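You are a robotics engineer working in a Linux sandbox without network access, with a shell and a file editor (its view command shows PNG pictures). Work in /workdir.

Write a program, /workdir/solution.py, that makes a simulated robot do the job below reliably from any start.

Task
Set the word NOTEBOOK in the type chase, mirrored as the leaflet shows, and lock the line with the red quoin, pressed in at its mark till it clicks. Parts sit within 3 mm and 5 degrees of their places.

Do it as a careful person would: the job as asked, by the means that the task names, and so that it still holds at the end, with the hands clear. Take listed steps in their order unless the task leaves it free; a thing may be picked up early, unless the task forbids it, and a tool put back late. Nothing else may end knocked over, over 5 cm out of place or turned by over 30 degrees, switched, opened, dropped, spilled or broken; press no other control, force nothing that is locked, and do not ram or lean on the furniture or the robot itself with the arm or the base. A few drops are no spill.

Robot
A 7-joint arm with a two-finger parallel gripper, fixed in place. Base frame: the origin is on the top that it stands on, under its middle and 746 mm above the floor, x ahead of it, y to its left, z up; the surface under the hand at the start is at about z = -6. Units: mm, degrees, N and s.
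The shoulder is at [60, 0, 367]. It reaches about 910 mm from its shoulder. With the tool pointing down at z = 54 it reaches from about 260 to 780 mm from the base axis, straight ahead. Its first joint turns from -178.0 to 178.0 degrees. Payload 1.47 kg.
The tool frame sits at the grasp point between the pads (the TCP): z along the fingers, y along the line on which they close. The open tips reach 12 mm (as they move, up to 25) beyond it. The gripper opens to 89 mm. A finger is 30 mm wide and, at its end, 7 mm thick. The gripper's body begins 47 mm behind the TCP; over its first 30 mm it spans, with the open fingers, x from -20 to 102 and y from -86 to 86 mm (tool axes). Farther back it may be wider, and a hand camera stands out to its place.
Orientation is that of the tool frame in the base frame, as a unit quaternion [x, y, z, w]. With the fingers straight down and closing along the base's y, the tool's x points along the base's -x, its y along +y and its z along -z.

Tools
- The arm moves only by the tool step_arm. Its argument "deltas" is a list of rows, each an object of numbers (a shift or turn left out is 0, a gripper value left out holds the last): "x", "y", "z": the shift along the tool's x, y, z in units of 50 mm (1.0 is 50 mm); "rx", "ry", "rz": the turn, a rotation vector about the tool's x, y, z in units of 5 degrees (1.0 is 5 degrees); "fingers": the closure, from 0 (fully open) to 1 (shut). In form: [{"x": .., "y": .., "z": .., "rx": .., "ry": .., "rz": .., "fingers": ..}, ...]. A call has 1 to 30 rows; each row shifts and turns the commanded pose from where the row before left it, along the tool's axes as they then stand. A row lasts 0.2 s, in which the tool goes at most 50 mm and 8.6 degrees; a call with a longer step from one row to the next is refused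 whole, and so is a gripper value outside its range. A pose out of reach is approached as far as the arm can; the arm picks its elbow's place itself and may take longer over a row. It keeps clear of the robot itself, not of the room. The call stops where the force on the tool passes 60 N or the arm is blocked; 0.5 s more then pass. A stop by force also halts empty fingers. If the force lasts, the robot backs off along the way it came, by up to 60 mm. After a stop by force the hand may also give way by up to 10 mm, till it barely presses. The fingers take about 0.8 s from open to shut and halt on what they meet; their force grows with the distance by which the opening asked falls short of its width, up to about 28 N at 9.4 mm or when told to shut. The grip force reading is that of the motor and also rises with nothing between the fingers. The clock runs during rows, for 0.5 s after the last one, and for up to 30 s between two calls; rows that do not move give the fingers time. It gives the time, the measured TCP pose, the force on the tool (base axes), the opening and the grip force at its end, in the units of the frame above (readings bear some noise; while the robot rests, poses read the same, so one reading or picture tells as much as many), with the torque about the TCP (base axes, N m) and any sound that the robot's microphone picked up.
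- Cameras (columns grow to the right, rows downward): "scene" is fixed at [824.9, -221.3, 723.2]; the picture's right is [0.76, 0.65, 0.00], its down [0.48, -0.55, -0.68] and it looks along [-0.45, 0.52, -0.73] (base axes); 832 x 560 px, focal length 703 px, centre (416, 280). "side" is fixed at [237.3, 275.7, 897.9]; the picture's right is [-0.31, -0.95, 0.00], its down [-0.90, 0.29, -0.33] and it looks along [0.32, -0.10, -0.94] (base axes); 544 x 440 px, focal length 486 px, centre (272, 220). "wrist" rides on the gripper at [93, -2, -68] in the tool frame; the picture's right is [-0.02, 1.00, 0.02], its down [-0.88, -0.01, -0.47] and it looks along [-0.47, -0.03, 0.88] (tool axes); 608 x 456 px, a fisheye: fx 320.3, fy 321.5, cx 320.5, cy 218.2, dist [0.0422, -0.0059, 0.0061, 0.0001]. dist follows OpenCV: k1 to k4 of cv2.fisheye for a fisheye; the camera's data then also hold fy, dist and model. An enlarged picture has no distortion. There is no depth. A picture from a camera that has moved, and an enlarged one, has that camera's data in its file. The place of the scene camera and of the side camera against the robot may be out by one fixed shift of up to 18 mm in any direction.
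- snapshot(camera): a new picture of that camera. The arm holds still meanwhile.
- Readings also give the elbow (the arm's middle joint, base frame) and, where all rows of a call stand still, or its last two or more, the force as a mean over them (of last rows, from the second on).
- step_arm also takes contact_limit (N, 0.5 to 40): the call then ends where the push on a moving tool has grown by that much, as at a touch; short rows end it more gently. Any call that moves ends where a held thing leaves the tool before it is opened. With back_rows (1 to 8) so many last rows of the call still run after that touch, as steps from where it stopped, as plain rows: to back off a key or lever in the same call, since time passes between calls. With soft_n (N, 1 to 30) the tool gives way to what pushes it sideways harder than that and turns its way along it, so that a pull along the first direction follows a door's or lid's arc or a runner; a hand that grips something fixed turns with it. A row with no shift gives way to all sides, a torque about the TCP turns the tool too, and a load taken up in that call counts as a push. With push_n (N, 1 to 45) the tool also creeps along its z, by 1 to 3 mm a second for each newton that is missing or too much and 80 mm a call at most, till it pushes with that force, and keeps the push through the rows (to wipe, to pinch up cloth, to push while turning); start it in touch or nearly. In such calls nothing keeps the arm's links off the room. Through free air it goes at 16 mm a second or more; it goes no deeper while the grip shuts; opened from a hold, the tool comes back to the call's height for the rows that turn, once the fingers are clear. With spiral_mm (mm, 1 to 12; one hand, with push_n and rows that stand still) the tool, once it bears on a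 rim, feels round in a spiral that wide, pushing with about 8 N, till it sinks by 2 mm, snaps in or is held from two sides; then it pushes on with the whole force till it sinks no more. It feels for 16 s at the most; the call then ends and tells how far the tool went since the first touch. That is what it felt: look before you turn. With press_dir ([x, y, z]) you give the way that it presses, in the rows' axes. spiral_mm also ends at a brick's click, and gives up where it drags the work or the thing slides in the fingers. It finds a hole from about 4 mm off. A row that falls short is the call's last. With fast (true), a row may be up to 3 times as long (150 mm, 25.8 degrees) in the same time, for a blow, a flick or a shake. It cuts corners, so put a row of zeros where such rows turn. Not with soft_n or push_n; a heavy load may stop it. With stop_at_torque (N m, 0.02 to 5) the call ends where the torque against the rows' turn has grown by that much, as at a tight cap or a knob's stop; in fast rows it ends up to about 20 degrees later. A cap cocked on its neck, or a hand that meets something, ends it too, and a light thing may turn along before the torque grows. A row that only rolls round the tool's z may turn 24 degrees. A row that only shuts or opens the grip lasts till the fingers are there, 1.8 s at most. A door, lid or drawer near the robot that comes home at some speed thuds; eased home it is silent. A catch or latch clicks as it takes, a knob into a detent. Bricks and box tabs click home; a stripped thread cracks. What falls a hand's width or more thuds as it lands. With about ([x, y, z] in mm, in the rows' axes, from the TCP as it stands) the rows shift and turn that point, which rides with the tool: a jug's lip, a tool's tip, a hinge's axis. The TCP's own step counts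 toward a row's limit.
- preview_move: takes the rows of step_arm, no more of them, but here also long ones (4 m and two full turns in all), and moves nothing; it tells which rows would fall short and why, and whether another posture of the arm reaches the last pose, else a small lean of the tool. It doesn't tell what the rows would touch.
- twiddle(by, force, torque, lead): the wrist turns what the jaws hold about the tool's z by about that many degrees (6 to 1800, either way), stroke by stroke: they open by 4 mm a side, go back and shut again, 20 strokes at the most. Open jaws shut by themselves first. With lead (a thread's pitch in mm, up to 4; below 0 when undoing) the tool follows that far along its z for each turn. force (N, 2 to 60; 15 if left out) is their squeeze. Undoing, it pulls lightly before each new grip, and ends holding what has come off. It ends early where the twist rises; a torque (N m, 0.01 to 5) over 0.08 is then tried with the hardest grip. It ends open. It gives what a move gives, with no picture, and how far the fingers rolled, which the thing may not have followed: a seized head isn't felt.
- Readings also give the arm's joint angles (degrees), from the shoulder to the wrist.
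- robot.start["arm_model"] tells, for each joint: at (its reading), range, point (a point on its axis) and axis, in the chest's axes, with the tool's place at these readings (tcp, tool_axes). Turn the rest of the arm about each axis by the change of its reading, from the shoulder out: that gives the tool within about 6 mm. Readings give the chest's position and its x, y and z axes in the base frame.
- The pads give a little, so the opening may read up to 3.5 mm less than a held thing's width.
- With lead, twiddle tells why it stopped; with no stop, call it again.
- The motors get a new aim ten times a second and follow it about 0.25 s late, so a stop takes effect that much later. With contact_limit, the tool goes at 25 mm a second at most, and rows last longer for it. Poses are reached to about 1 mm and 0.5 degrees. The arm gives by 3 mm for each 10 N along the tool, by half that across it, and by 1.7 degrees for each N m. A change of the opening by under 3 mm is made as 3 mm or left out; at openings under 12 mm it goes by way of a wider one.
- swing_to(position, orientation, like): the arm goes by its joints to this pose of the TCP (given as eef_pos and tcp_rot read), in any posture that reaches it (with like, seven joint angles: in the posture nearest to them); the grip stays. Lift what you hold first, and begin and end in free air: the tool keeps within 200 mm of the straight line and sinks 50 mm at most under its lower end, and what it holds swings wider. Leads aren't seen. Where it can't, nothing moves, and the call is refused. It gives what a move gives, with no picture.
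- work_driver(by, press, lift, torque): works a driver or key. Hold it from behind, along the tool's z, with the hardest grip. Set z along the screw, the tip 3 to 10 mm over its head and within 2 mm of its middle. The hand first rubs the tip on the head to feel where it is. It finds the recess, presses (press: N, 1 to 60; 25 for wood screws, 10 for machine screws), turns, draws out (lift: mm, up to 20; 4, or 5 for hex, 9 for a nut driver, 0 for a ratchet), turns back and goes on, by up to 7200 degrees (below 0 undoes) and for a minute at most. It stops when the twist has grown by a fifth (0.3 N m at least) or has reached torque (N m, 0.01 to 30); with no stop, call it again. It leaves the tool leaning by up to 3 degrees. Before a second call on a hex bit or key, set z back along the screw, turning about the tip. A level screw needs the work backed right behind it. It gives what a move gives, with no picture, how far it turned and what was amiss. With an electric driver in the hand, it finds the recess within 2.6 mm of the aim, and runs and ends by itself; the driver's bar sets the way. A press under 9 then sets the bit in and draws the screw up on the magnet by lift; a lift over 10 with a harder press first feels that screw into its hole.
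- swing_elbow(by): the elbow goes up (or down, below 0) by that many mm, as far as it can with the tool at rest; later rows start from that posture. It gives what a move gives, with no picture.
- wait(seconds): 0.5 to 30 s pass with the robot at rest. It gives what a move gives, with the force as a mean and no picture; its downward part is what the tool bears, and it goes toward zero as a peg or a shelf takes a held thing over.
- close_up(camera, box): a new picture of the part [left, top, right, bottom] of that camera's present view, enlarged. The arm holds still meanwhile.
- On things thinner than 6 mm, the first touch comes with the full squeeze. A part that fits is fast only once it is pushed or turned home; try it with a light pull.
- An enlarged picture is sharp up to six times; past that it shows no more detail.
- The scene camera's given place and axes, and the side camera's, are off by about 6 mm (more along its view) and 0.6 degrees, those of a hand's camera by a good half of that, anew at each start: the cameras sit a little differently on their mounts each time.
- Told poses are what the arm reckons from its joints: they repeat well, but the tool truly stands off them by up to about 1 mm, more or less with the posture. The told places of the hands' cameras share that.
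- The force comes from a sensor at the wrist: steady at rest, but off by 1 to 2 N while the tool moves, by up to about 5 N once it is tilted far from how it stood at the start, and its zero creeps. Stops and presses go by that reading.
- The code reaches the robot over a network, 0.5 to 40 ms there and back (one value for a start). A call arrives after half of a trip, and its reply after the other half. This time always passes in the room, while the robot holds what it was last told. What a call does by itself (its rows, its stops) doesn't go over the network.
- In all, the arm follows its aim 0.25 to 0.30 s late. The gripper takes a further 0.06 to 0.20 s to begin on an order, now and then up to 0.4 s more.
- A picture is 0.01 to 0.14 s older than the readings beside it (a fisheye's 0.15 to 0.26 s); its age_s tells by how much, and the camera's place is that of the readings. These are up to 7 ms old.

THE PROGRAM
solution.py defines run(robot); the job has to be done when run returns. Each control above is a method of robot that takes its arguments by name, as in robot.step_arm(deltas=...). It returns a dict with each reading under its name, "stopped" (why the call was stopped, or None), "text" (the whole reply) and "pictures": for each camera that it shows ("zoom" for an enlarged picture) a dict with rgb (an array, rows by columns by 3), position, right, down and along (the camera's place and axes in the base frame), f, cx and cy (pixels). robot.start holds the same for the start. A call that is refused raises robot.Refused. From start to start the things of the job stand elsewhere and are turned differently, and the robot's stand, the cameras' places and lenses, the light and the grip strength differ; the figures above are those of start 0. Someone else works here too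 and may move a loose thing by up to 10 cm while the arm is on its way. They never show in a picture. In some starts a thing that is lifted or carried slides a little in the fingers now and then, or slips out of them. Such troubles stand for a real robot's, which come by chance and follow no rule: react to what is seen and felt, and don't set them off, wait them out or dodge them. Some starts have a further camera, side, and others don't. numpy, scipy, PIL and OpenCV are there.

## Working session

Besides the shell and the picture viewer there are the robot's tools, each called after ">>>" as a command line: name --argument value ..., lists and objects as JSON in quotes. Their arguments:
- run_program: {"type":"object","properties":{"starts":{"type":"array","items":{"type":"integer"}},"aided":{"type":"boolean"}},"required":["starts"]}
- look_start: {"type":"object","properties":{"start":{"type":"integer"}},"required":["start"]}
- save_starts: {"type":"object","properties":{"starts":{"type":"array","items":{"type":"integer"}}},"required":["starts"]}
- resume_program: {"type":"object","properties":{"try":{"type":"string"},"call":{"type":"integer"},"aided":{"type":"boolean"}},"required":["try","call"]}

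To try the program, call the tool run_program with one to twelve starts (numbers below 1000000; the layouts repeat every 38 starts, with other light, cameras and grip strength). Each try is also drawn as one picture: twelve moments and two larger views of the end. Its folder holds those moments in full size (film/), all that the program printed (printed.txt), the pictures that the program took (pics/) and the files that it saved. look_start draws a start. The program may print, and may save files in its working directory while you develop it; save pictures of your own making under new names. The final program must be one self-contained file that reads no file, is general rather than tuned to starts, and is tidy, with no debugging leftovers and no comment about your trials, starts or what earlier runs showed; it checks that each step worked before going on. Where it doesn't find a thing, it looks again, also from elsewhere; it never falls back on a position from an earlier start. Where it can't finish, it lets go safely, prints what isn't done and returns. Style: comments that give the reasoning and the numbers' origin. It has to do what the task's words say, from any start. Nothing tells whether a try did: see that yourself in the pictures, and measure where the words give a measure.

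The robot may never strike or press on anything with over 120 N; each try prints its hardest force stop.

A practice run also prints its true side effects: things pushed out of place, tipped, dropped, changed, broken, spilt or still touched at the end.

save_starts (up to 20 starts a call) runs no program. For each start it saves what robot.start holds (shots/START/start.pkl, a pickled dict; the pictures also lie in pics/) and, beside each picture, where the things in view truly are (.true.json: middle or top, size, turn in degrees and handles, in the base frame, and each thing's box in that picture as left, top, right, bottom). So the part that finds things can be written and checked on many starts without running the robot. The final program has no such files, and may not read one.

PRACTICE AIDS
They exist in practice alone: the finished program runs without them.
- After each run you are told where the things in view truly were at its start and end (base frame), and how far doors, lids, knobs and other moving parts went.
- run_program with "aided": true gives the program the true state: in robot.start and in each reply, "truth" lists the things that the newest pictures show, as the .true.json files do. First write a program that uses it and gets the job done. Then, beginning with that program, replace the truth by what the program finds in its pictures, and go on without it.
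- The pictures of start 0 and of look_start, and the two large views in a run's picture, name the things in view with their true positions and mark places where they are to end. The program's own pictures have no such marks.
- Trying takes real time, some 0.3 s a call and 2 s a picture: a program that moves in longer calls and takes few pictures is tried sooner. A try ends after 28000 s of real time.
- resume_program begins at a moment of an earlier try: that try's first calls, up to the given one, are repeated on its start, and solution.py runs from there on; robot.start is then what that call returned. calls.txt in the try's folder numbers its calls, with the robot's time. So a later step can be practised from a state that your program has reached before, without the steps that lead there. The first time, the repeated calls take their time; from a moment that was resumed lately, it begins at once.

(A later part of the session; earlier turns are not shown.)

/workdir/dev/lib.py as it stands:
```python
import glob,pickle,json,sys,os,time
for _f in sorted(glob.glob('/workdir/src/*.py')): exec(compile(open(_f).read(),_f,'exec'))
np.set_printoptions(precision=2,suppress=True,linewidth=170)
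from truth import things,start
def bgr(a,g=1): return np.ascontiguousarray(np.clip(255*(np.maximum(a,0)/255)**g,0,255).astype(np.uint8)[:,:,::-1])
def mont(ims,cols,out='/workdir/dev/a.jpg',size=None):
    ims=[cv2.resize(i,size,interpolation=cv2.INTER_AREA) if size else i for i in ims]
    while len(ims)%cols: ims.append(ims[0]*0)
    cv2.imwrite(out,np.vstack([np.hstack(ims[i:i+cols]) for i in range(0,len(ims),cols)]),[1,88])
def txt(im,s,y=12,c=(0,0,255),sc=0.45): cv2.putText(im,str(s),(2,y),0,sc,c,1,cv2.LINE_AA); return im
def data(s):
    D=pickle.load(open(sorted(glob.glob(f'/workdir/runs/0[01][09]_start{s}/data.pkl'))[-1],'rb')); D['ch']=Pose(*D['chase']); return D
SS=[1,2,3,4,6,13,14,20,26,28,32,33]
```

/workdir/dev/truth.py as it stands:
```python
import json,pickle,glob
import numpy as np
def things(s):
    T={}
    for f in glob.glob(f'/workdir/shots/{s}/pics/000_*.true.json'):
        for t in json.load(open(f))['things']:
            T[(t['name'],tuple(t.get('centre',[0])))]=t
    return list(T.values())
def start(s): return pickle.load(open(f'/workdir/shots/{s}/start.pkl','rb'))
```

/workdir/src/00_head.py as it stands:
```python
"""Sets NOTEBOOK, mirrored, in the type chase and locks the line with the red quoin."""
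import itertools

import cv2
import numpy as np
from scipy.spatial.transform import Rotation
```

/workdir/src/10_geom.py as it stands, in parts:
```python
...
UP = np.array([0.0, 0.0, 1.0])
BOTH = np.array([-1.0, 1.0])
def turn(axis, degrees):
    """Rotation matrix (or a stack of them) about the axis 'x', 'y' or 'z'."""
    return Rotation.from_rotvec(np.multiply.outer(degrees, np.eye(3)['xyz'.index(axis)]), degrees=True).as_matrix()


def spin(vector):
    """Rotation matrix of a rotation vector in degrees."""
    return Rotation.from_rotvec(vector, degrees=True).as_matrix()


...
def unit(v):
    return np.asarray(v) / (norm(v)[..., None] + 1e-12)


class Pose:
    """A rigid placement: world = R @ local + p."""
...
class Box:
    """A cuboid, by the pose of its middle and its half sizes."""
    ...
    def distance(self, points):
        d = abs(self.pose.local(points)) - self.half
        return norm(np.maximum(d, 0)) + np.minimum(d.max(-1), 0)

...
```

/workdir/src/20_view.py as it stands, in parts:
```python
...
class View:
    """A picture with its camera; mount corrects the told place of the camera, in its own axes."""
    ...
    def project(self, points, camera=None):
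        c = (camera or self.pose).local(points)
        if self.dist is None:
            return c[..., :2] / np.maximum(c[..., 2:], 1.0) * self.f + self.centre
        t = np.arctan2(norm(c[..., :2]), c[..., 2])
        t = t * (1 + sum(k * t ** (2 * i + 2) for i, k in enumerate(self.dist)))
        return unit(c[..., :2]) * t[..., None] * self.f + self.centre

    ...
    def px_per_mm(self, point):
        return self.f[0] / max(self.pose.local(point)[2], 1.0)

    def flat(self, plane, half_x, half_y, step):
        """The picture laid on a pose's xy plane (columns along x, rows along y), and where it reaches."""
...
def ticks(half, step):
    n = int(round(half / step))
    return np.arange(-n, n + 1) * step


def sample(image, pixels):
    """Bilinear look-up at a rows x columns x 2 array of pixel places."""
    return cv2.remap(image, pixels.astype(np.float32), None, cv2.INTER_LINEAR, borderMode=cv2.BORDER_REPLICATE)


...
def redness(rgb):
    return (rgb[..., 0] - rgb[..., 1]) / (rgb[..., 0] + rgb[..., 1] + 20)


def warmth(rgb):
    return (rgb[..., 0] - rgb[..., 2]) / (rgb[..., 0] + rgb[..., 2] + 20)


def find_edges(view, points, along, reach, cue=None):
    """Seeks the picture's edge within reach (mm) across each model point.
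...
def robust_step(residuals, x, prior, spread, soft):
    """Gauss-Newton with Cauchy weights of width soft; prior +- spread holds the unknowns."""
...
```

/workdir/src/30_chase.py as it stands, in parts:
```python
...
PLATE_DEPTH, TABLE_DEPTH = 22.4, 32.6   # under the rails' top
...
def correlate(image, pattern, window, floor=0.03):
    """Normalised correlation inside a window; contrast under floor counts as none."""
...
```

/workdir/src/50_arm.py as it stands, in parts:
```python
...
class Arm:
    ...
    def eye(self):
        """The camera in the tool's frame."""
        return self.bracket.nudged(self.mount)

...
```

View /workdir/dev/a.jpg

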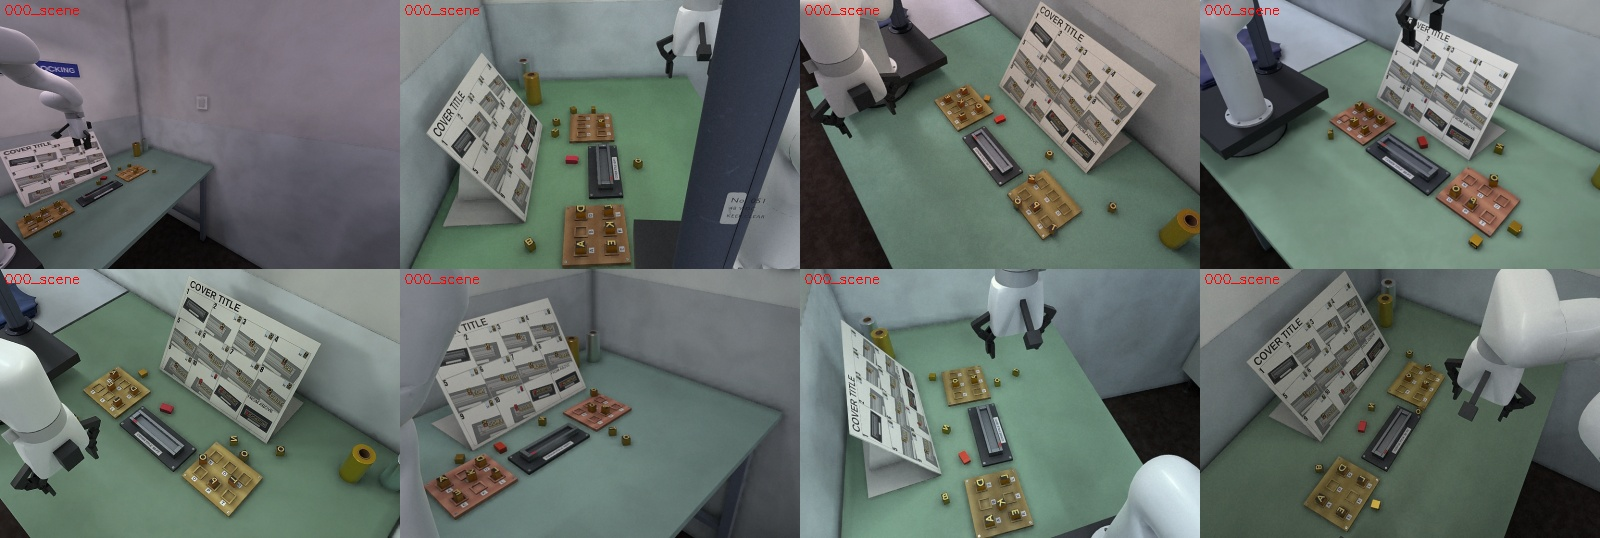

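```bash
cd /workdir && cat > src/40_pieces.py <<'E'
# ------------------------------------------------------------------ type and quoin

# A piece's frame: origin in the middle of its body, axes as the chase's once it is set.
# Sizes and glyph shapes are measured in calibrated close-ups, at the chase's nominal scale.
WORD, QUOIN = 'NOTEBOOK', 'quoin'
WIDTH = {'N': 17.0, 'O': 18.5, 'T': 15.4, 'E': 13.7, 'B': 16.1, 'K': 17.7, 'A': 19.3, 'D': 20.0, 'L': 12.8, 'P': 14.2}
DEPTH, BODY, RELIEF = 21.2, 22.3, 1.0
QUOIN_SIZE, TAPER = (16.0, 20.7, 36.0), (3.0, 7.0)
SYMMETRIC = ('N', 'O', QUOIN)           # these look and fit the same after half a turn
GLYPH_STEP = 0.1


@functools.cache
def glyph(letter):
    """The mirrored glyph as a mask over +-16 mm, columns along x and rows along y."""
    x, y = np.meshgrid(ticks(16, GLYPH_STEP), ticks(16, GLYPH_STEP))
    w, h, t = WIDTH[letter] / 2 - 1.4, 8.25, 2.6

    def bar(low, left=-w):
        return (y > low) & (y < low + t) & (x > left)

    def slant(x0, y0, x1, y1, across):
        return (abs(x - x0 - (y - y0) * (x1 - x0) / (y1 - y0)) < across / 2) & ((y - y0) * (y - y1) <= 0)

    def bowl(low, high, left, run, right=99):
        dx, dy, b = np.maximum(np.maximum(left + run - x, x - right + run), 0), y - (low + high) / 2, (high - low) / 2
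        return (np.hypot(dx / run, dy / b) < 1) & (np.hypot(dx / (run - t), dy / (b - t)) > 1)

    stem = x > w - t
    shape = {'N': lambda: stem | (x < t - w) | slant(-5.8, -h, 5.8, h, 3.4),
             'O': lambda: bowl(-h, h, -w, w, w),
             'T': lambda: bar(h - t) | (abs(x) < t / 2),
             'E': lambda: stem | bar(-h) | bar(-1.0, -3.7) | bar(h - t),
             'B': lambda: stem | bowl(-0.85, h, -5.4, 4.55) | bowl(-h, 1.75, -w, 5.0),
             'K': lambda: stem | slant(-6.2, h, 5.2, -1.4, 4.3) | slant(-6.4, -h, 0.4, 0.4, 3.4),
             'A': lambda: slant(-6.8, -h, 0, h, 2.9) | slant(6.8, -h, 0, h, 2.9) | bar(-4.5, -4.5) & (x < 4.5),
             'D': lambda: stem | bowl(-h, h, -w, h),
             'L': lambda: stem | bar(-h),
             'P': lambda: stem | bowl(-2.3, h, -w, 5.3)}[letter]()
    return (shape & (abs(x) < w) & (abs(y) < h)).astype(np.float32)


@functools.cache
def glyph_outline(letter):
    """Points along the glyph's outline, about a millimetre apart, and the outline's direction."""
    points, along = [], []
    for contour in cv2.findContours(glyph(letter).astype(np.uint8), cv2.RETR_LIST, cv2.CHAIN_APPROX_NONE)[0]:
        line = np.pad(contour[::-1, 0] * GLYPH_STEP - 16, ((0, 0), (0, 1)))
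        ahead, behind = unit(np.roll(line, -5, 0) - line), unit(line - np.roll(line, 5, 0))
        keep = np.flatnonzero((ahead * behind).sum(1) > 0.9)[::10]
        along.append(unit(ahead + behind)[keep])
        points.append(line[keep] + np.cross(along[-1], UP) * GLYPH_STEP / 2)
    return np.vstack(points), np.vstack(along)


@functools.cache
def glyph_pattern(letter, yaw, step):
    """The turned glyph and its face, for correlating with a flat picture of that step."""
    x, y = np.meshgrid(ticks(13, step), ticks(13, step))
    local = (np.dstack([x, y, 0 * x]) @ turn('z', yaw))[..., :2]
    pattern = sample(cv2.GaussianBlur(glyph(letter), (0, 0), 0.6 * step / GLYPH_STEP), (local + 16) / GLYPH_STEP)
    return pattern, (abs(local) < [WIDTH[letter] / 2 - 0.3, DEPTH / 2 - 0.6]).all(-1)


def glyph_cue(rgb):
    """The glyph is brighter than its face, above all in red and green."""
    return np.log(rgb[..., :2].mean(-1) + 15)


def prism_edges(profile, half_depth, count):
    """Points on the edges of an anticlockwise (x, z) profile drawn out along y.

    With each point come the edge's direction and the normals of the two faces that meet there.
    """
    corners = np.insert(np.array(profile, float), 1, 0, axis=1)
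    following, y = np.roll(corners, -1, 0), np.array([0.0, 1.0, 0.0])
    normals = unit(np.cross(y, following - corners))
    edges = [(a - half_depth * y, a + half_depth * y, m, n) for a, m, n in zip(corners, np.roll(normals, 1, 0), normals)]
    edges += [(a + side * half_depth * y, b + side * half_depth * y, n, side * y)
              for a, b, n in zip(corners, following, normals) for side in BOTH]
    a, b, m, n = np.repeat(np.array(edges), count, 0).transpose(1, 0, 2)
    share = np.tile((np.arange(count) + 1) / (count + 1), len(edges))[:, None]
    return a + share * (b - a), unit(b - a), np.stack([m, n], 1)


class Piece(Box):
    """A letter, the quoin, or (kind None) a block whose face has not been read."""

    def __init__(self, kind, pose, scale, half=None):
        if half is None:
            half = scale * np.array(QUOIN_SIZE if kind == QUOIN else (WIDTH[kind], DEPTH, BODY)) / 2
        super().__init__(pose, half)
        self.kind, self.scale = kind, scale

    def at(self, pose):
        return Piece(self.kind, pose, self.scale, self.half)

    @property
    def face(self):
        """The plane of the glyph's top."""
        return self.pose @ Pose([0, 0, self.half[2] + RELIEF * self.scale])

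    def edges(self):
        x, y, z = self.half
        dx, dz = np.multiply(TAPER, self.scale)
        foot = [(-x, dz - z), (dx - x, -z), (x - dx, -z), (x, dz - z)] if self.kind == QUOIN else [(-x, -z), (x, -z)]
        return prism_edges([*foot, (x, z), (-x, z)], y, 10)

    def facing(self, view):
        return unit(view.pose.p - self.face.p) @ self.pose.R[:, 2]

    def likeness(self, view):
        """How well the picture shows this glyph at this very place, from -1 to 1."""
        step = 0.5
        rgb, _ = view.flat(self.face, 13 * self.scale, 13 * self.scale, step * self.scale)
        return float(correlate(glyph_cue(rgb), *glyph_pattern(self.kind, 0, step), floor=0.05)[0, 0])


def match_glyphs(view, plane, half, scale, yaws, letters=WIDTH, step=0.7):
    """The best place of each letter's glyph on a plane within +-half: (score, letter, pose), best first."""
    rgb, _ = view.flat(plane, (half + 13) * scale, (half + 13) * scale, step * scale)
    image, found = glyph_cue(rgb), {}
    for letter, yaw in itertools.product(letters, yaws):
        score = correlate(image, *glyph_pattern(letter, yaw, step), floor=0.08)
        _, top, _, place = cv2.minMaxLoc(score)
        if top > found.get(letter, (-2,))[0]:
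            shift = (np.array(place) - len(score) // 2) * step * scale
            found[letter] = (top, letter, plane @ Pose([*shift, 0], turn('z', yaw)))
    return sorted(found.values(), key=lambda match: -match[0])


def fit_piece(piece, views, frame=np.eye(3), spread=(3, 3, 3, 8, 8, 8), reaches=(2, 1.2, 0.7, 0.5), hidden=None):
    """Fits the piece's edges to the pictures; gives it and the share of its edges borne out.

    spread tells how freely it may shift along and turn about the axes of frame;
    hidden(view, points) marks points that a picture cannot show.
    """
    points, along, normals = piece.edges()
    spread = np.array(spread, float)

    def placed(x):
        return Pose(piece.pose.p + frame @ x[:3], spin(frame @ x[3:]) @ piece.pose.R)

    def seek(view, pose, reach):
        sight = unit(pose.local(view.pose.p) - points)
        shown = (normals @ sight[..., None]).max((1, 2)) > 0.12
        parts = [(points[shown], along[shown], None, 0.025)]
        if piece.kind in WIDTH and piece.at(pose).facing(view) > 0.3:
            line, way = glyph_outline(piece.kind)
            line = line * piece.scale + UP * (piece.half[2] + RELIEF * piece.scale)
            # Where the relief's flank shows, it is unclear which of its two edges is found.
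            clean = np.cross(way, UP) @ unit(pose.local(view.pose.p)) < 0.12
            parts.append((line[clean], way[clean], glyph_cue, 0.1))
        for model, way, cue, least in parts:
            at, normal, size = find_edges(view, pose(model), way @ pose.R.T, reach, cue)
            open_to_view = ~hidden(view, pose(model)) if hidden else np.ones(len(model), bool)
            good = (size > least) & open_to_view
            yield view, model[good], at[good], normal[good], open_to_view.sum()

    def residuals(x):
        pose = placed(x)
        return np.concatenate([((view.project(pose(model)) - at) * normal).sum(1) / view.px_per_mm(pose.p)
                               for view, model, at, normal, _ in found])

    x = np.zeros(6)
    for reach in reaches:
        found = [part for view in views for part in seek(view, placed(x), reach)]
        for _ in range(2):
            x = robust_step(residuals, x, 0 * x, spread, 0.35 * reach)
    return piece.at(placed(x)), (abs(residuals(x)) < 0.35).sum() / max(sum(part[-1] for part in found), 1)


class EdgeMap:
    """For twelve directions, each pixel's distance (mm) from the nearest edge that runs that way."""

    def __init__(self, view, around):
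        self.view = view
        self.shrink = min(1.0, 3.5 / view.px_per_mm(around))
        rgb = cv2.resize(view.rgb, None, fx=self.shrink, fy=self.shrink, interpolation=cv2.INTER_AREA)
        self.rgb = cv2.GaussianBlur(rgb, (0, 0), 0.9)
        dx, dy = (cv2.Sobel(np.sqrt(self.rgb + 8), cv2.CV_32F, *order) for order in ((1, 0), (0, 1)))
        size = np.sqrt((dx ** 2 + dy ** 2).sum(-1))
        angle = 0.5 * np.arctan2(2 * (dx * dy).sum(-1), (dx ** 2 - dy ** 2).sum(-1))
        # The thresholds lie some three and five times over the grain of a plain surface.
        edges = cv2.Canny(*((100 * size * f(angle)).astype(np.int16) for f in (np.cos, np.sin)), 90, 170, L2gradient=True) > 0
        self.distance = np.array([
            cv2.distanceTransform((~(edges & (np.cos(2 * (angle - k * np.pi / 12)) > 0.87))).astype(np.uint8), cv2.DIST_L2, 3)
            for k in range(12)]).clip(0, 1000) / (self.shrink * view.px_per_mm(around))

    def index(self, points):
        pixels = (self.view.project(points) + 0.5) * self.shrink
        column, row = np.moveaxis(np.clip(pixels, 0, np.array(self.rgb.shape[1::-1]) - 1).astype(int), -1, 0)
        return row, column

    def score(self, p, R, half, soft, colour):
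        """For a stack of cuboids: how near their visible edges are to the picture's, plus their faces' colour."""
        points, along, normals = prism_edges([(-1, -1), (1, -1), (1, 1), (-1, 1)], 1, 3)
        to_world = half[:, :, None] * R.transpose(0, 2, 1)
        sight = unit(((self.view.pose.p - p)[:, None] @ R)[:, 0])
        shown = np.clip(8 * (normals @ sight.T).max(1).T, 0, 1)
        way = self.view.project(p[:, None] + R.transpose(0, 2, 1)) - self.view.project(p)[:, None]
        direction = np.round(np.arctan2(way[..., 0], -way[..., 1]) * 12 / np.pi).astype(int)[:, abs(along).argmax(1)] % 12
        near = 1 / (1 + (self.distance[(direction, *self.index(p[:, None] + points @ to_world))] / soft) ** 2)
        inside = colour(self.rgb[self.index(p[:, None] + 0.7 * points[1::3] @ to_world)])
        return (near * shown).sum(1) / shown.sum(1) + 0.3 * inside.mean(1)


def brassy(rgb):
    return np.clip(warmth(rgb) / 0.5, 0, 1)


def reddish(rgb):
    return np.clip(redness(rgb) / 0.3, 0, 1)


def search_cuboid(views, around, sizes, colour, level):
    """The cuboid near around that best explains the pictures, by an annealed random search.

    sizes are the least and greatest half sizes; with level, it rests on one of its faces.
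    """
    maps, rng, n = [EdgeMap(view, around) for view in views], np.random.default_rng(0), 12000
    p, half = around + rng.normal(size=(n, 3)) * [6, 6, 4], rng.uniform(*sizes, size=(n, 3))
    R = turn('z', rng.uniform(0, 180, n)) @ np.array([np.eye(3), turn('x', 90), turn('y', 90)])[rng.integers(3, size=n)]
    if not level:
        R = Rotation.random(n, random_state=0).as_matrix()
    for soft, kept in zip(np.geomspace(2.5, 0.4, 14), np.geomspace(400, 8, 14).astype(int)):
        score = np.mean([edges.score(p, R, half, soft, colour) for edges in maps], 0)
        # Each brood sends on only its best, so that rival solutions stay alive for a while.
        best = np.arange(0, len(p), 12) + score.reshape(-1, 12).argmax(1)
        best = np.repeat(best[np.argsort(-score[best])[:kept]], 12)
        p, R, half, top = p[best], R[best], half[best], score[best[0]]
        noise = rng.normal(size=(3, len(p), 3)) * 0.5 * soft * (np.arange(len(p)) % 12 > 0)[:, None]
        p, half = p + noise[0], np.clip(half + noise[1] / 2, *sizes)
        R = spin(5 * noise[2] * (UP if level else 1)) @ R
    return Box(Pose(p[0], R[0]), half[0]), top


def read_block(block, views, scale):
    """The letter that a cuboid with its width along x shows on one of its faces: (score, Piece)."""
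    best = (0.0, None)
    for roll in range(0, 360, 90):
        guess = Piece(None, block.pose @ Pose(R=turn('x', roll)), scale, [block.half[0], *block.half[[2, 2]]])
        view = max(views, key=guess.facing)
        if guess.facing(view) > 0.3:
            score, letter, face = match_glyphs(view, guess.face, 3, scale, (0, 180), step=0.5)[0]
            if score > best[0]:
                best = (score, Piece(letter, Pose(block.pose.p, face.R), scale))
    return best


def letter_under(face, letter, scale):
    return Piece(letter, face @ Pose([0, 0, -scale * (BODY / 2 + RELIEF)]), scale)


E
sed -i 's/^import itertools/import functools\nimport itertools/' src/00_head.py
cat >> dev/lib.py <<'E'
def draw(v,pc,size=180,rad=28,c=None,col=(0,0,255)):
    c=pc.pose.p if c is None else c
    r=rad*v.px_per_mm(c); k=size/(2*r); o=v.project(c)-r
    im=cv2.warpAffine(cv2.GaussianBlur(bgr(v.rgb),(0,0),max(0.3,0.4/k)),np.array([[k,0,-o[0]*k],[0,k,-o[1]*k]]),(size,size))
    if pc is not None:
        if not isinstance(pc,Piece): pc=Piece(None,pc.pose,1,pc.half)
        P,A,N=pc.edges(); sh=(N@unit(pc.pose.local(v.pose.p))).max(1)>0; P=pc.pose(P[sh])
        if pc.kind in WIDTH and pc.facing(v)>0: P=np.vstack([P,pc.face(glyph_outline(pc.kind)[0]*pc.scale)])
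        for x in (v.project(P)-o)*k:
            x=np.round(x).astype(int)
            if 0<=x.min() and x.max()<size: im[x[1],x[0]]=col
    return im
def pviews(D,i): return [View(p,D['mount']) for t,p in D['views'] if isinstance(t,int) and t==i]
E
cat > dev/t3.py <<'E'
from lib import *
R=[]
for s in SS:
    D=data(s); T=D['truth']; sc=D['scale']
    for i,t in enumerate(T):
        V=pviews(D,i)
        if len(V)<2 or t['tilt']>2 or 'type' not in t['name']: continue
        L=t['name'][7].upper(); t0=time.process_time()
        pl=Pose([*t['centre'][:2],t['foot_top_z'][1]+D['table']-D['touch']+25.4])
        M=match_glyphs(V[0],pl,12,sc,range(0,360,10))
        pc=letter_under(M[0][2],M[0][1],sc)
        pc,sup=fit_piece(pc,V)
        R.append((s,i,L,pc.pose.p,pc.pose.R))
        print(s,L,M[0][1],round(M[0][0],2),M[1][1],round(M[1][0],2),'sup',round(sup,2),[round(pc.likeness(v),2) for v in V],pc.pose.p-t['centre'],round((pc.pose.yaw-t['yaw']+90)%180-90,1),'tilt',round(np.degrees(np.arccos(pc.pose.R[2,2])),1),round(time.process_time()-t0,2)) if (s in (1,2) or M[0][1]!=L or sup<0.7) else 0
pickle.dump(R,open('up.pkl','wb')); print(len(R))
E
cd dev && python t3.py
```

```text
1 N N 0.85 L 0.51 sup 0.81 [0.87, 0.86] [ 0.52  0.96 -0.96] -0.3 tilt 0.4 0.65
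1 O O 0.87 D 0.61 sup 0.87 [0.9, 0.91] [ 0.6   0.83 -0.7 ] -0.4 tilt 1.1 0.41
1 T L 0.81 T 0.8 sup 0.76 [0.84, 0.63] [ 1.42 -3.24 -0.64] 1.2 tilt 1.0 0.41
1 E E 0.82 B 0.61 sup 0.76 [0.82, 0.63] [ 0.28  0.23 -1.09] 0.6 tilt 0.5 0.41
1 B B 0.83 E 0.7 sup 0.88 [0.9, 0.91] [-0.23  0.69 -0.64] 0.5 tilt 0.5 0.4
1 O O 0.87 D 0.59 sup 0.85 [0.88, 0.91] [ 0.21 -0.18 -0.57] 0.5 tilt 0.9 0.39
2 N N 0.88 L 0.63 sup 0.78 [0.9, 0.87] [-0.23  0.02  0.37] -0.1 tilt 0.3 0.4
2 O O 0.86 D 0.6 sup 0.88 [0.9, 0.89] [ 0.18 -0.02  0.41] 0.4 tilt 1.2 0.42
2 T L 0.81 T 0.81 sup 0.72 [0.48, 0.09] [-0.07 -1.22 -0.33] 0.2 tilt 1.9 0.41
2 E E 0.84 B 0.63 sup 0.86 [0.87, 0.87] [-0.06 -0.04  0.23] -0.1 tilt 0.5 0.4
2 B B 0.85 E 0.69 sup 0.79 [0.87, 0.87] [-0.14  0.2   0.36] -0.5 tilt 0.5 0.4
2 O O 0.86 D 0.62 sup 0.8 [0.89, 0.89] [-0.01  0.37  0.29] -0.4 tilt 0.7 0.4
2 K K 0.86 T 0.63 sup 0.83 [0.88, 0.87] [-0.09 -0.1   0.08] -0.6 tilt 0.4 0.39
2 A A 0.85 P 0.63 sup 0.79 [0.9, 0.89] [-0.15  0.18 -0.36] -0.0 tilt 0.8 0.4
3 P P 0.82 L 0.6 sup 0.58 [0.62, 0.82] [-0.01 -2.15  0.42] 0.7 tilt 2.3 0.41
3 A A 0.82 P 0.62 sup 0.66 [0.82, 0.84] [ 0.07 -0.59  1.9 ] -0.1 tilt 4.4 0.41
4 O O 0.9 D 0.63 sup 0.69 [0.88, 0.89] [1.09 0.27 0.17] 0.1 tilt 0.7 0.41
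14 A A 0.8 P 0.7 sup 0.65 [0.76, 0.75] [ 0.7  -0.38  1.18] 2.2 tilt 1.6 0.41
20 A A 0.78 P 0.73 sup 0.52 [0.68, 0.71] [ 0.24  1.77 -0.75] -0.5 tilt 5.4 0.42
28 B B 0.81 E 0.7 sup 0.69 [0.83, 0.68] [-1.04  0.41  1.85] 0.3 tilt 4.8 0.42
28 L L 0.82 T 0.74 sup 0.63 [0.8, 0.51] [-1.19  1.32  0.92] -2.5 tilt 5.1 0.41
28 P P 0.84 L 0.68 sup 0.62 [0.76, 0.84] [-0.59 -0.73  0.87] -1.0 tilt 2.5 0.43
33 A A 0.85 P 0.61 sup 0.68 [0.87, 0.86] [-1.02  0.74 -0.43] -0.5 tilt 2.3 0.41
84
```

```bash
cd /workdir && cat > dev/t4.py <<'E'
from lib import *
from scipy.optimize import least_squares
F={};Z={}
for s in SS:
    D=data(s); T=D['truth']; sc=D['scale']
    for i,t in enumerate(T):
        V=pviews(D,i)
        if len(V)<2 or t['tilt']>2 or 'type' not in t['name']: continue
        L=t['name'][7].upper(); s1=sc if L in WORD else (t['size'][1]+t['size'][2])/44.5
        pl=Pose([*t['centre'][:2],t['foot_top_z'][1]+D['table']-D['touch']+25.4])
        M=match_glyphs(V[0],pl,12,s1,range(0,360,10),L)
        pc,sup=fit_piece(letter_under(M[0][2],L,s1),V,spread=(3,3,3,.1,.1,8))
        for v in V:
            F.setdefault(L,[]).append(v.flat(pc.face,13*s1,13*s1,0.1*s1)[0])
            if L in WORD:
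                P,A,N=pc.edges(); sh=(N@unit(pc.pose.local(v.pose.p))).max(1)>0.2
                at,nr,sz=find_edges(v,pc.pose(P[sh]),A[sh]@pc.pose.R.T,0.9); P=P[sh]
                k=v.px_per_mm(pc.pose.p); r=((v.project(pc.pose(P))-at)*nr).sum(1)/k
                J=[]
                for d in (np.sign(P)*[1,0,0]*(abs(A[sh][:,:1])<.5),np.sign(P)*[0,1,0],(P[:,2:]>0)*UP,(P[:,2:]<0)*UP):
                    J.append(((v.project(pc.pose(P+d))-at)*nr).sum(1)/k-r)
                Z.setdefault(L,[]).append(np.column_stack(J+[r])[sz>0.04])
ims=[]
for L in F:
    im=bgr(np.mean(F[L],0)*1.2)
    for x in glyph_outline(L)[0]: cv2.circle(im,tuple(np.round((x[:2]+13)*10).astype(int)),1,(0,0,255),-1)
    ims.append(txt(im[::-1].copy(),f'{L} {len(F[L])}'))
    if L in Z:
        A=np.vstack(Z[L]); print(L,least_squares(lambda x:A[:,:4]@x+A[:,4],np.zeros(4),loss='cauchy',f_scale=.15).x)
mont(ims,5)
E
cd dev && python t4.py
```

```text
N [-0.12 -0.12 -0.64 -0.01]
O [-0.08 -0.12 -0.66  0.06]
T [-0.12 -0.11 -0.71  0.  ]
E [-0.05 -0.1  -0.75 -0.04]
B [-0.07 -0.1  -0.68  0.06]
K [-0.08 -0.12 -0.72 -0.04]
```

View /workdir/dev/a.jpg

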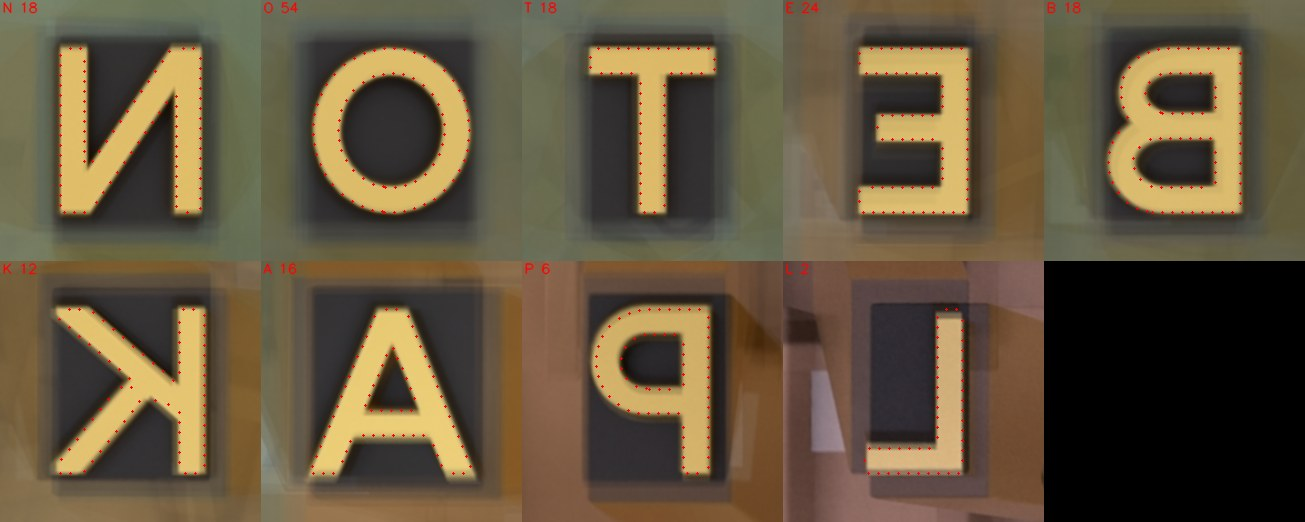

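```bash
cd /workdir && sed -i 's/^DEPTH, BODY, RELIEF = .*/DEPTH, BODY, RELIEF = 21.1, 21.5, 1.9/' src/40_pieces.py && cd dev && python t4.py && cat > t5.py <<'E'
from lib import *
ims=[]
for s in SS:
    D=data(s); T=D['truth']; sc=D['scale']
    for i,t in enumerate(T):
        V=pviews(D,i)
        if len(V)<2 or t['tilt']<2: continue
        L=t['name'][7].upper(); t0=time.process_time(); c=np.array(t['centre'])+[4,-4,0]
        if 'quoin' in t['name']:
            h=sc*np.array(QUOIN_SIZE)/2
            b,top=search_cuboid(V,c,(h*[1,1,.8],h),reddish,True); best=(0,)
            for R in (0,180):
                for dz in (-3,0):
                    pc,sup=fit_piece(Piece(QUOIN,b.pose@Pose(R=turn('x',R))@Pose([0,0,dz]),sc),V)
                    if sup>best[0]: best=(sup,pc)
            pc=best[1]
            print(s,'quoin',round(top,2),b.half*2/sc,round(best[0],2),pc.pose.p-t['centre'],round(time.process_time()-t0,2)); ims.append(draw(V[0],pc,150))
            continue
        sz=sc*np.array([[13,21.3,21.3],[20,21.3,21.3]])/2
        B=[search_cuboid(V,c,sz,brassy,lv) for lv in (True,False)]
        b=max(B,key=lambda b:b[1])[0]
        score,pc=read_block(b,V,sc)
        if pc is not None: pc,sup=fit_piece(pc,V); v=max(V,key=pc.facing)
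        print(s,L,t['tilt'],[round(b[1],2) for b in B],round(b.half[0]*2/sc-WIDTH[L],1),pc and (pc.kind,round(score,2),'sup',round(sup,2),'face',round(pc.facing(v),2),'like',round(pc.likeness(v),2),pc.pose.p-t['centre'],round(np.degrees(np.arccos(pc.pose.R[2,2])),1)),round(time.process_time()-t0,2))
        ims.append(txt(draw(v if pc else V[0],pc or b,150),f'{s} {L}'))
mont(ims,9)
E
python t5.py | sed 's/np.float64//g'
```

```text
N [-0.12 -0.09  0.03  0.  ]
O [-0.08 -0.09  0.01  0.03]
T [-0.12 -0.08 -0.01  0.04]
E [-0.05 -0.07 -0.02 -0.02]
B [-0.06 -0.08 -0.    0.06]
K [-0.11 -0.08 -0.02  0.05]
1 O 29 [(0.59), (0.97)] -0.0 ('O', 0.9, 'sup', (0.97), 'face', (0.86), 'like', 0.92, array([ 1.17, -0.21, -1.17]), (28.6)) 0.9
1 K 90 [(1.12), (1.04)] -0.4 ('K', 0.84, 'sup', (0.97), 'face', (0.56), 'like', 0.85, array([-0.04,  0.76, -0.49]), (90.5)) 0.82
1 quoin 1.09 [16.   20.7  35.74] 0.99 [ 0.61  0.71 -1.02] 0.44
2 O 55 [(0.62), (0.96)] -0.7 ('O', 0.97, 'sup', (0.98), 'face', (0.95), 'like', 0.96, array([-1.13,  0.08,  0.35]), (54.7)) 0.89
2 quoin 1.06 [16.   20.7  35.44] 0.9 [-0.21  0.24  0.56] 0.45
3 O 90 [(1.1), (1.05)] -0.3 ('O', 0.76, 'sup', (0.97), 'face', (0.46), 'like', 0.72, array([ 0.08, -2.35,  0.7 ]), (89.7)) 0.88
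3 quoin 1.06 [16.   20.7  35.24] 0.91 [ 0.46 -1.07  0.4 ] 0.46
4 T 90 [(1.12), (1.07)] -0.3 ('B', 0.4, 'sup', (0.51), 'face', (0.9), 'like', 0.11, array([-0.69, -0.85,  0.12]), (1.2)) 0.87
4 O 90 [(1.08), (1.07)] -0.4 ('P', 0.4, 'sup', (0.37), 'face', (0.97), 'like', -0.02, array([-1.3 ,  0.33,  0.57]), (4.3)) 0.83
4 quoin 1.08 [16.   20.7  35.49] 0.85 [0.67 1.03 0.75] 0.45
6 B 90 [(1.03), (1.02)] -0.4 ('B', 0.71, 'sup', (0.91), 'face', (0.48), 'like', 0.66, array([ 0.14, -0.69, -0.3 ]), (89.7)) 0.91
6 quoin 1.03 [16.   20.7  34.92] 0.83 [-0.4   0.08 -0.86] 0.45
13 K 90 [(1.04), (1.01)] -0.1 ('K', 0.62, 'sup', (0.82), 'face', (0.36), 'like', 0.58, array([0.91, 1.65, 1.4 ]), (90.2)) 0.98
13 quoin 1.0 [16.   20.7  35.82] 0.82 [-1.   -0.06  1.59] 0.46
14 N 90 [(1.09), (1.05)] 0.3 ('N', 0.79, 'sup', (0.91), 'face', (0.49), 'like', 0.71, array([ 0.02, -0.88,  0.58]), (89.6)) 0.9
14 T 90 [(1.11), (1.09)] -0.2 ('T', 0.77, 'sup', (1.0), 'face', (0.44), 'like', 0.71, array([0.54, 0.02, 0.49]), (89.7)) 0.9
14 B 90 [(1.08), (1.03)] -0.6 ('B', 0.72, 'sup', (0.94), 'face', (0.4), 'like', 0.68, array([-0.17, -0.59,  0.16]), (90.6)) 0.89
14 quoin 1.14 [16.   20.7  35.64] 0.99 [ 0.52 -0.46 -0.09] 0.45
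20 O 90 [(1.06), (1.05)] -0.2 ('B', 0.36, 'sup', (0.38), 'face', (0.84), 'like', 0.05, array([-0.21,  0.29, -0.69]), (7.7)) 0.85
20 K 90 [(1.01), (1.01)] -0.4 ('D', 0.33, 'sup', (0.49), 'face', (0.56), 'like', 0.02, array([ 0.5 ,  0.73, -0.59]), (90.4)) 0.85
20 quoin 0.96 [16.  20.7 36. ] 0.73 [ 0.53 -0.07 -1.05] 0.43
26 N 90 [(1.02), (1.02)] -0.6 ('N', 0.55, 'sup', (0.82), 'face', (0.41), 'like', 0.56, array([ 0.58, -1.33, -0.49]), (90.7)) 0.91
26 O 90 [(1.12), (1.08)] -0.6 ('O', 0.74, 'sup', (0.92), 'face', (0.45), 'like', 0.65, array([ 1.07, -1.63, -0.1 ]), (89.8)) 0.83
26 T 90 [(1.03), (1.02)] -0.3 ('T', 0.73, 'sup', (0.91), 'face', (0.34), 'like', 0.67, array([-0.22, -0.  , -0.4 ]), (89.8)) 0.81
26 K 90 [(1.1), (1.04)] -0.7 ('K', 0.81, 'sup', (0.96), 'face', (0.48), 'like', 0.79, array([ 0.21,  0.66, -0.02]), (90.1)) 0.82
26 quoin 1.06 [16.  20.7 36. ] 0.83 [ 0.87 -0.61 -0.37] 0.4
28 N 55 [(0.53), (0.96)] -1.0 ('N', 0.94, 'sup', (0.76), 'face', (0.89), 'like', 0.96, array([-1.4 , -1.71,  1.09]), (54.1)) 0.82
28 O 90 [(1.01), (0.97)] 0.5 ('O', 0.85, 'sup', (0.83), 'face', (0.57), 'like', 0.67, array([-0.82, -0.19,  1.1 ]), (90.0)) 0.87
28 quoin 0.99 [16.   20.7  34.96] 0.77 [-0.78 -1.51  1.79] 0.41
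32 O 54 [(0.46), (0.95)] -0.5 ('O', 0.95, 'sup', (0.99), 'face', (0.87), 'like', 0.93, array([ 0.8 , -0.47, -0.63]), (54.6)) 0.8
32 K 90 [(1.06), (1.03)] -0.1 ('K', 0.87, 'sup', (0.96), 'face', (0.57), 'like', 0.87, array([-0.26,  0.32, -0.02]), (90.3)) 0.85
32 quoin 1.04 [16.   20.7  35.26] 0.99 [ 0.67 -0.21  0.07] 0.43
33 O 90 [(1.0), (0.97)] -0.8 ('O', 0.84, 'sup', (0.79), 'face', (0.54), 'like', 0.84, array([ 1.36,  0.34, -0.02]), (91.2)) 0.88
33 B 90 [(1.04), (0.97)] -0.7 ('B', 0.79, 'sup', (0.96), 'face', (0.57), 'like', 0.76, array([ 0.08, -0.02, -0.31]), (90.0)) 0.86
33 K 90 [(1.09), (1.09)] -0.3 ('K', 0.67, 'sup', (0.91), 'face', (0.48), 'like', 0.56, array([0.91, 1.29, 0.12]), (89.9)) 0.87
33 quoin 1.11 [16.   20.7  35.47] 0.88 [ 0.71  0.89 -0.42] 0.43
```

View /workdir/dev/a.jpg

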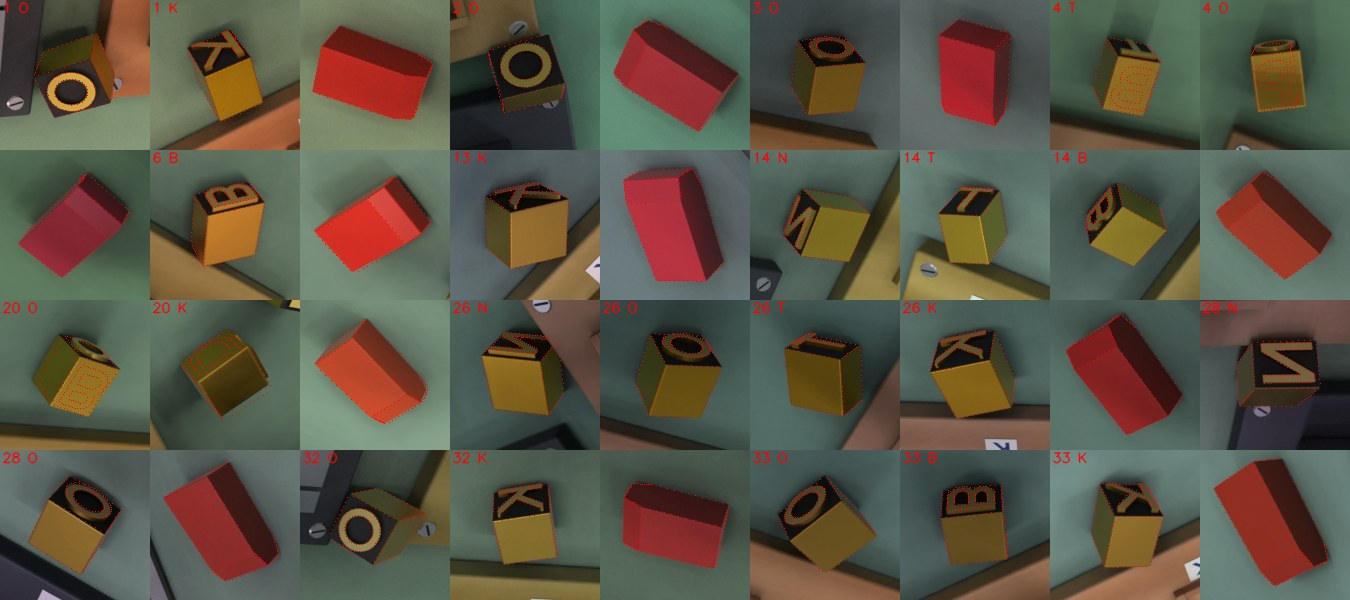

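```bash
cd /workdir/dev && cat > t6.py <<'E'
from lib import *
ims=[]
for s in (2,14,28,32):
    D=data(s); ch=D['ch']; sc=D['scale']
    V=[View(p,D['mount']) for t,p in D['views'] if t=='survey']
    pl=ch@Pose([0,0,-sc*TABLE_DEPTH])
    for v in V[1:2]:
        rgb,seen=v.flat(pl,340,220,1.25); rgb*=seen[...,None]
        ims+= [bgr(rgb)[::-1],cv2.applyColorMap(np.clip((warmth(rgb)+0.25)*255,0,255).astype(np.uint8),cv2.COLORMAP_TURBO)[::-1],cv2.applyColorMap(np.clip((redness(rgb)+0.25)*400,0,255).astype(np.uint8),cv2.COLORMAP_TURBO)[::-1]]
mont(ims,3)
E
python t6.py
```

```text
(no output)
```

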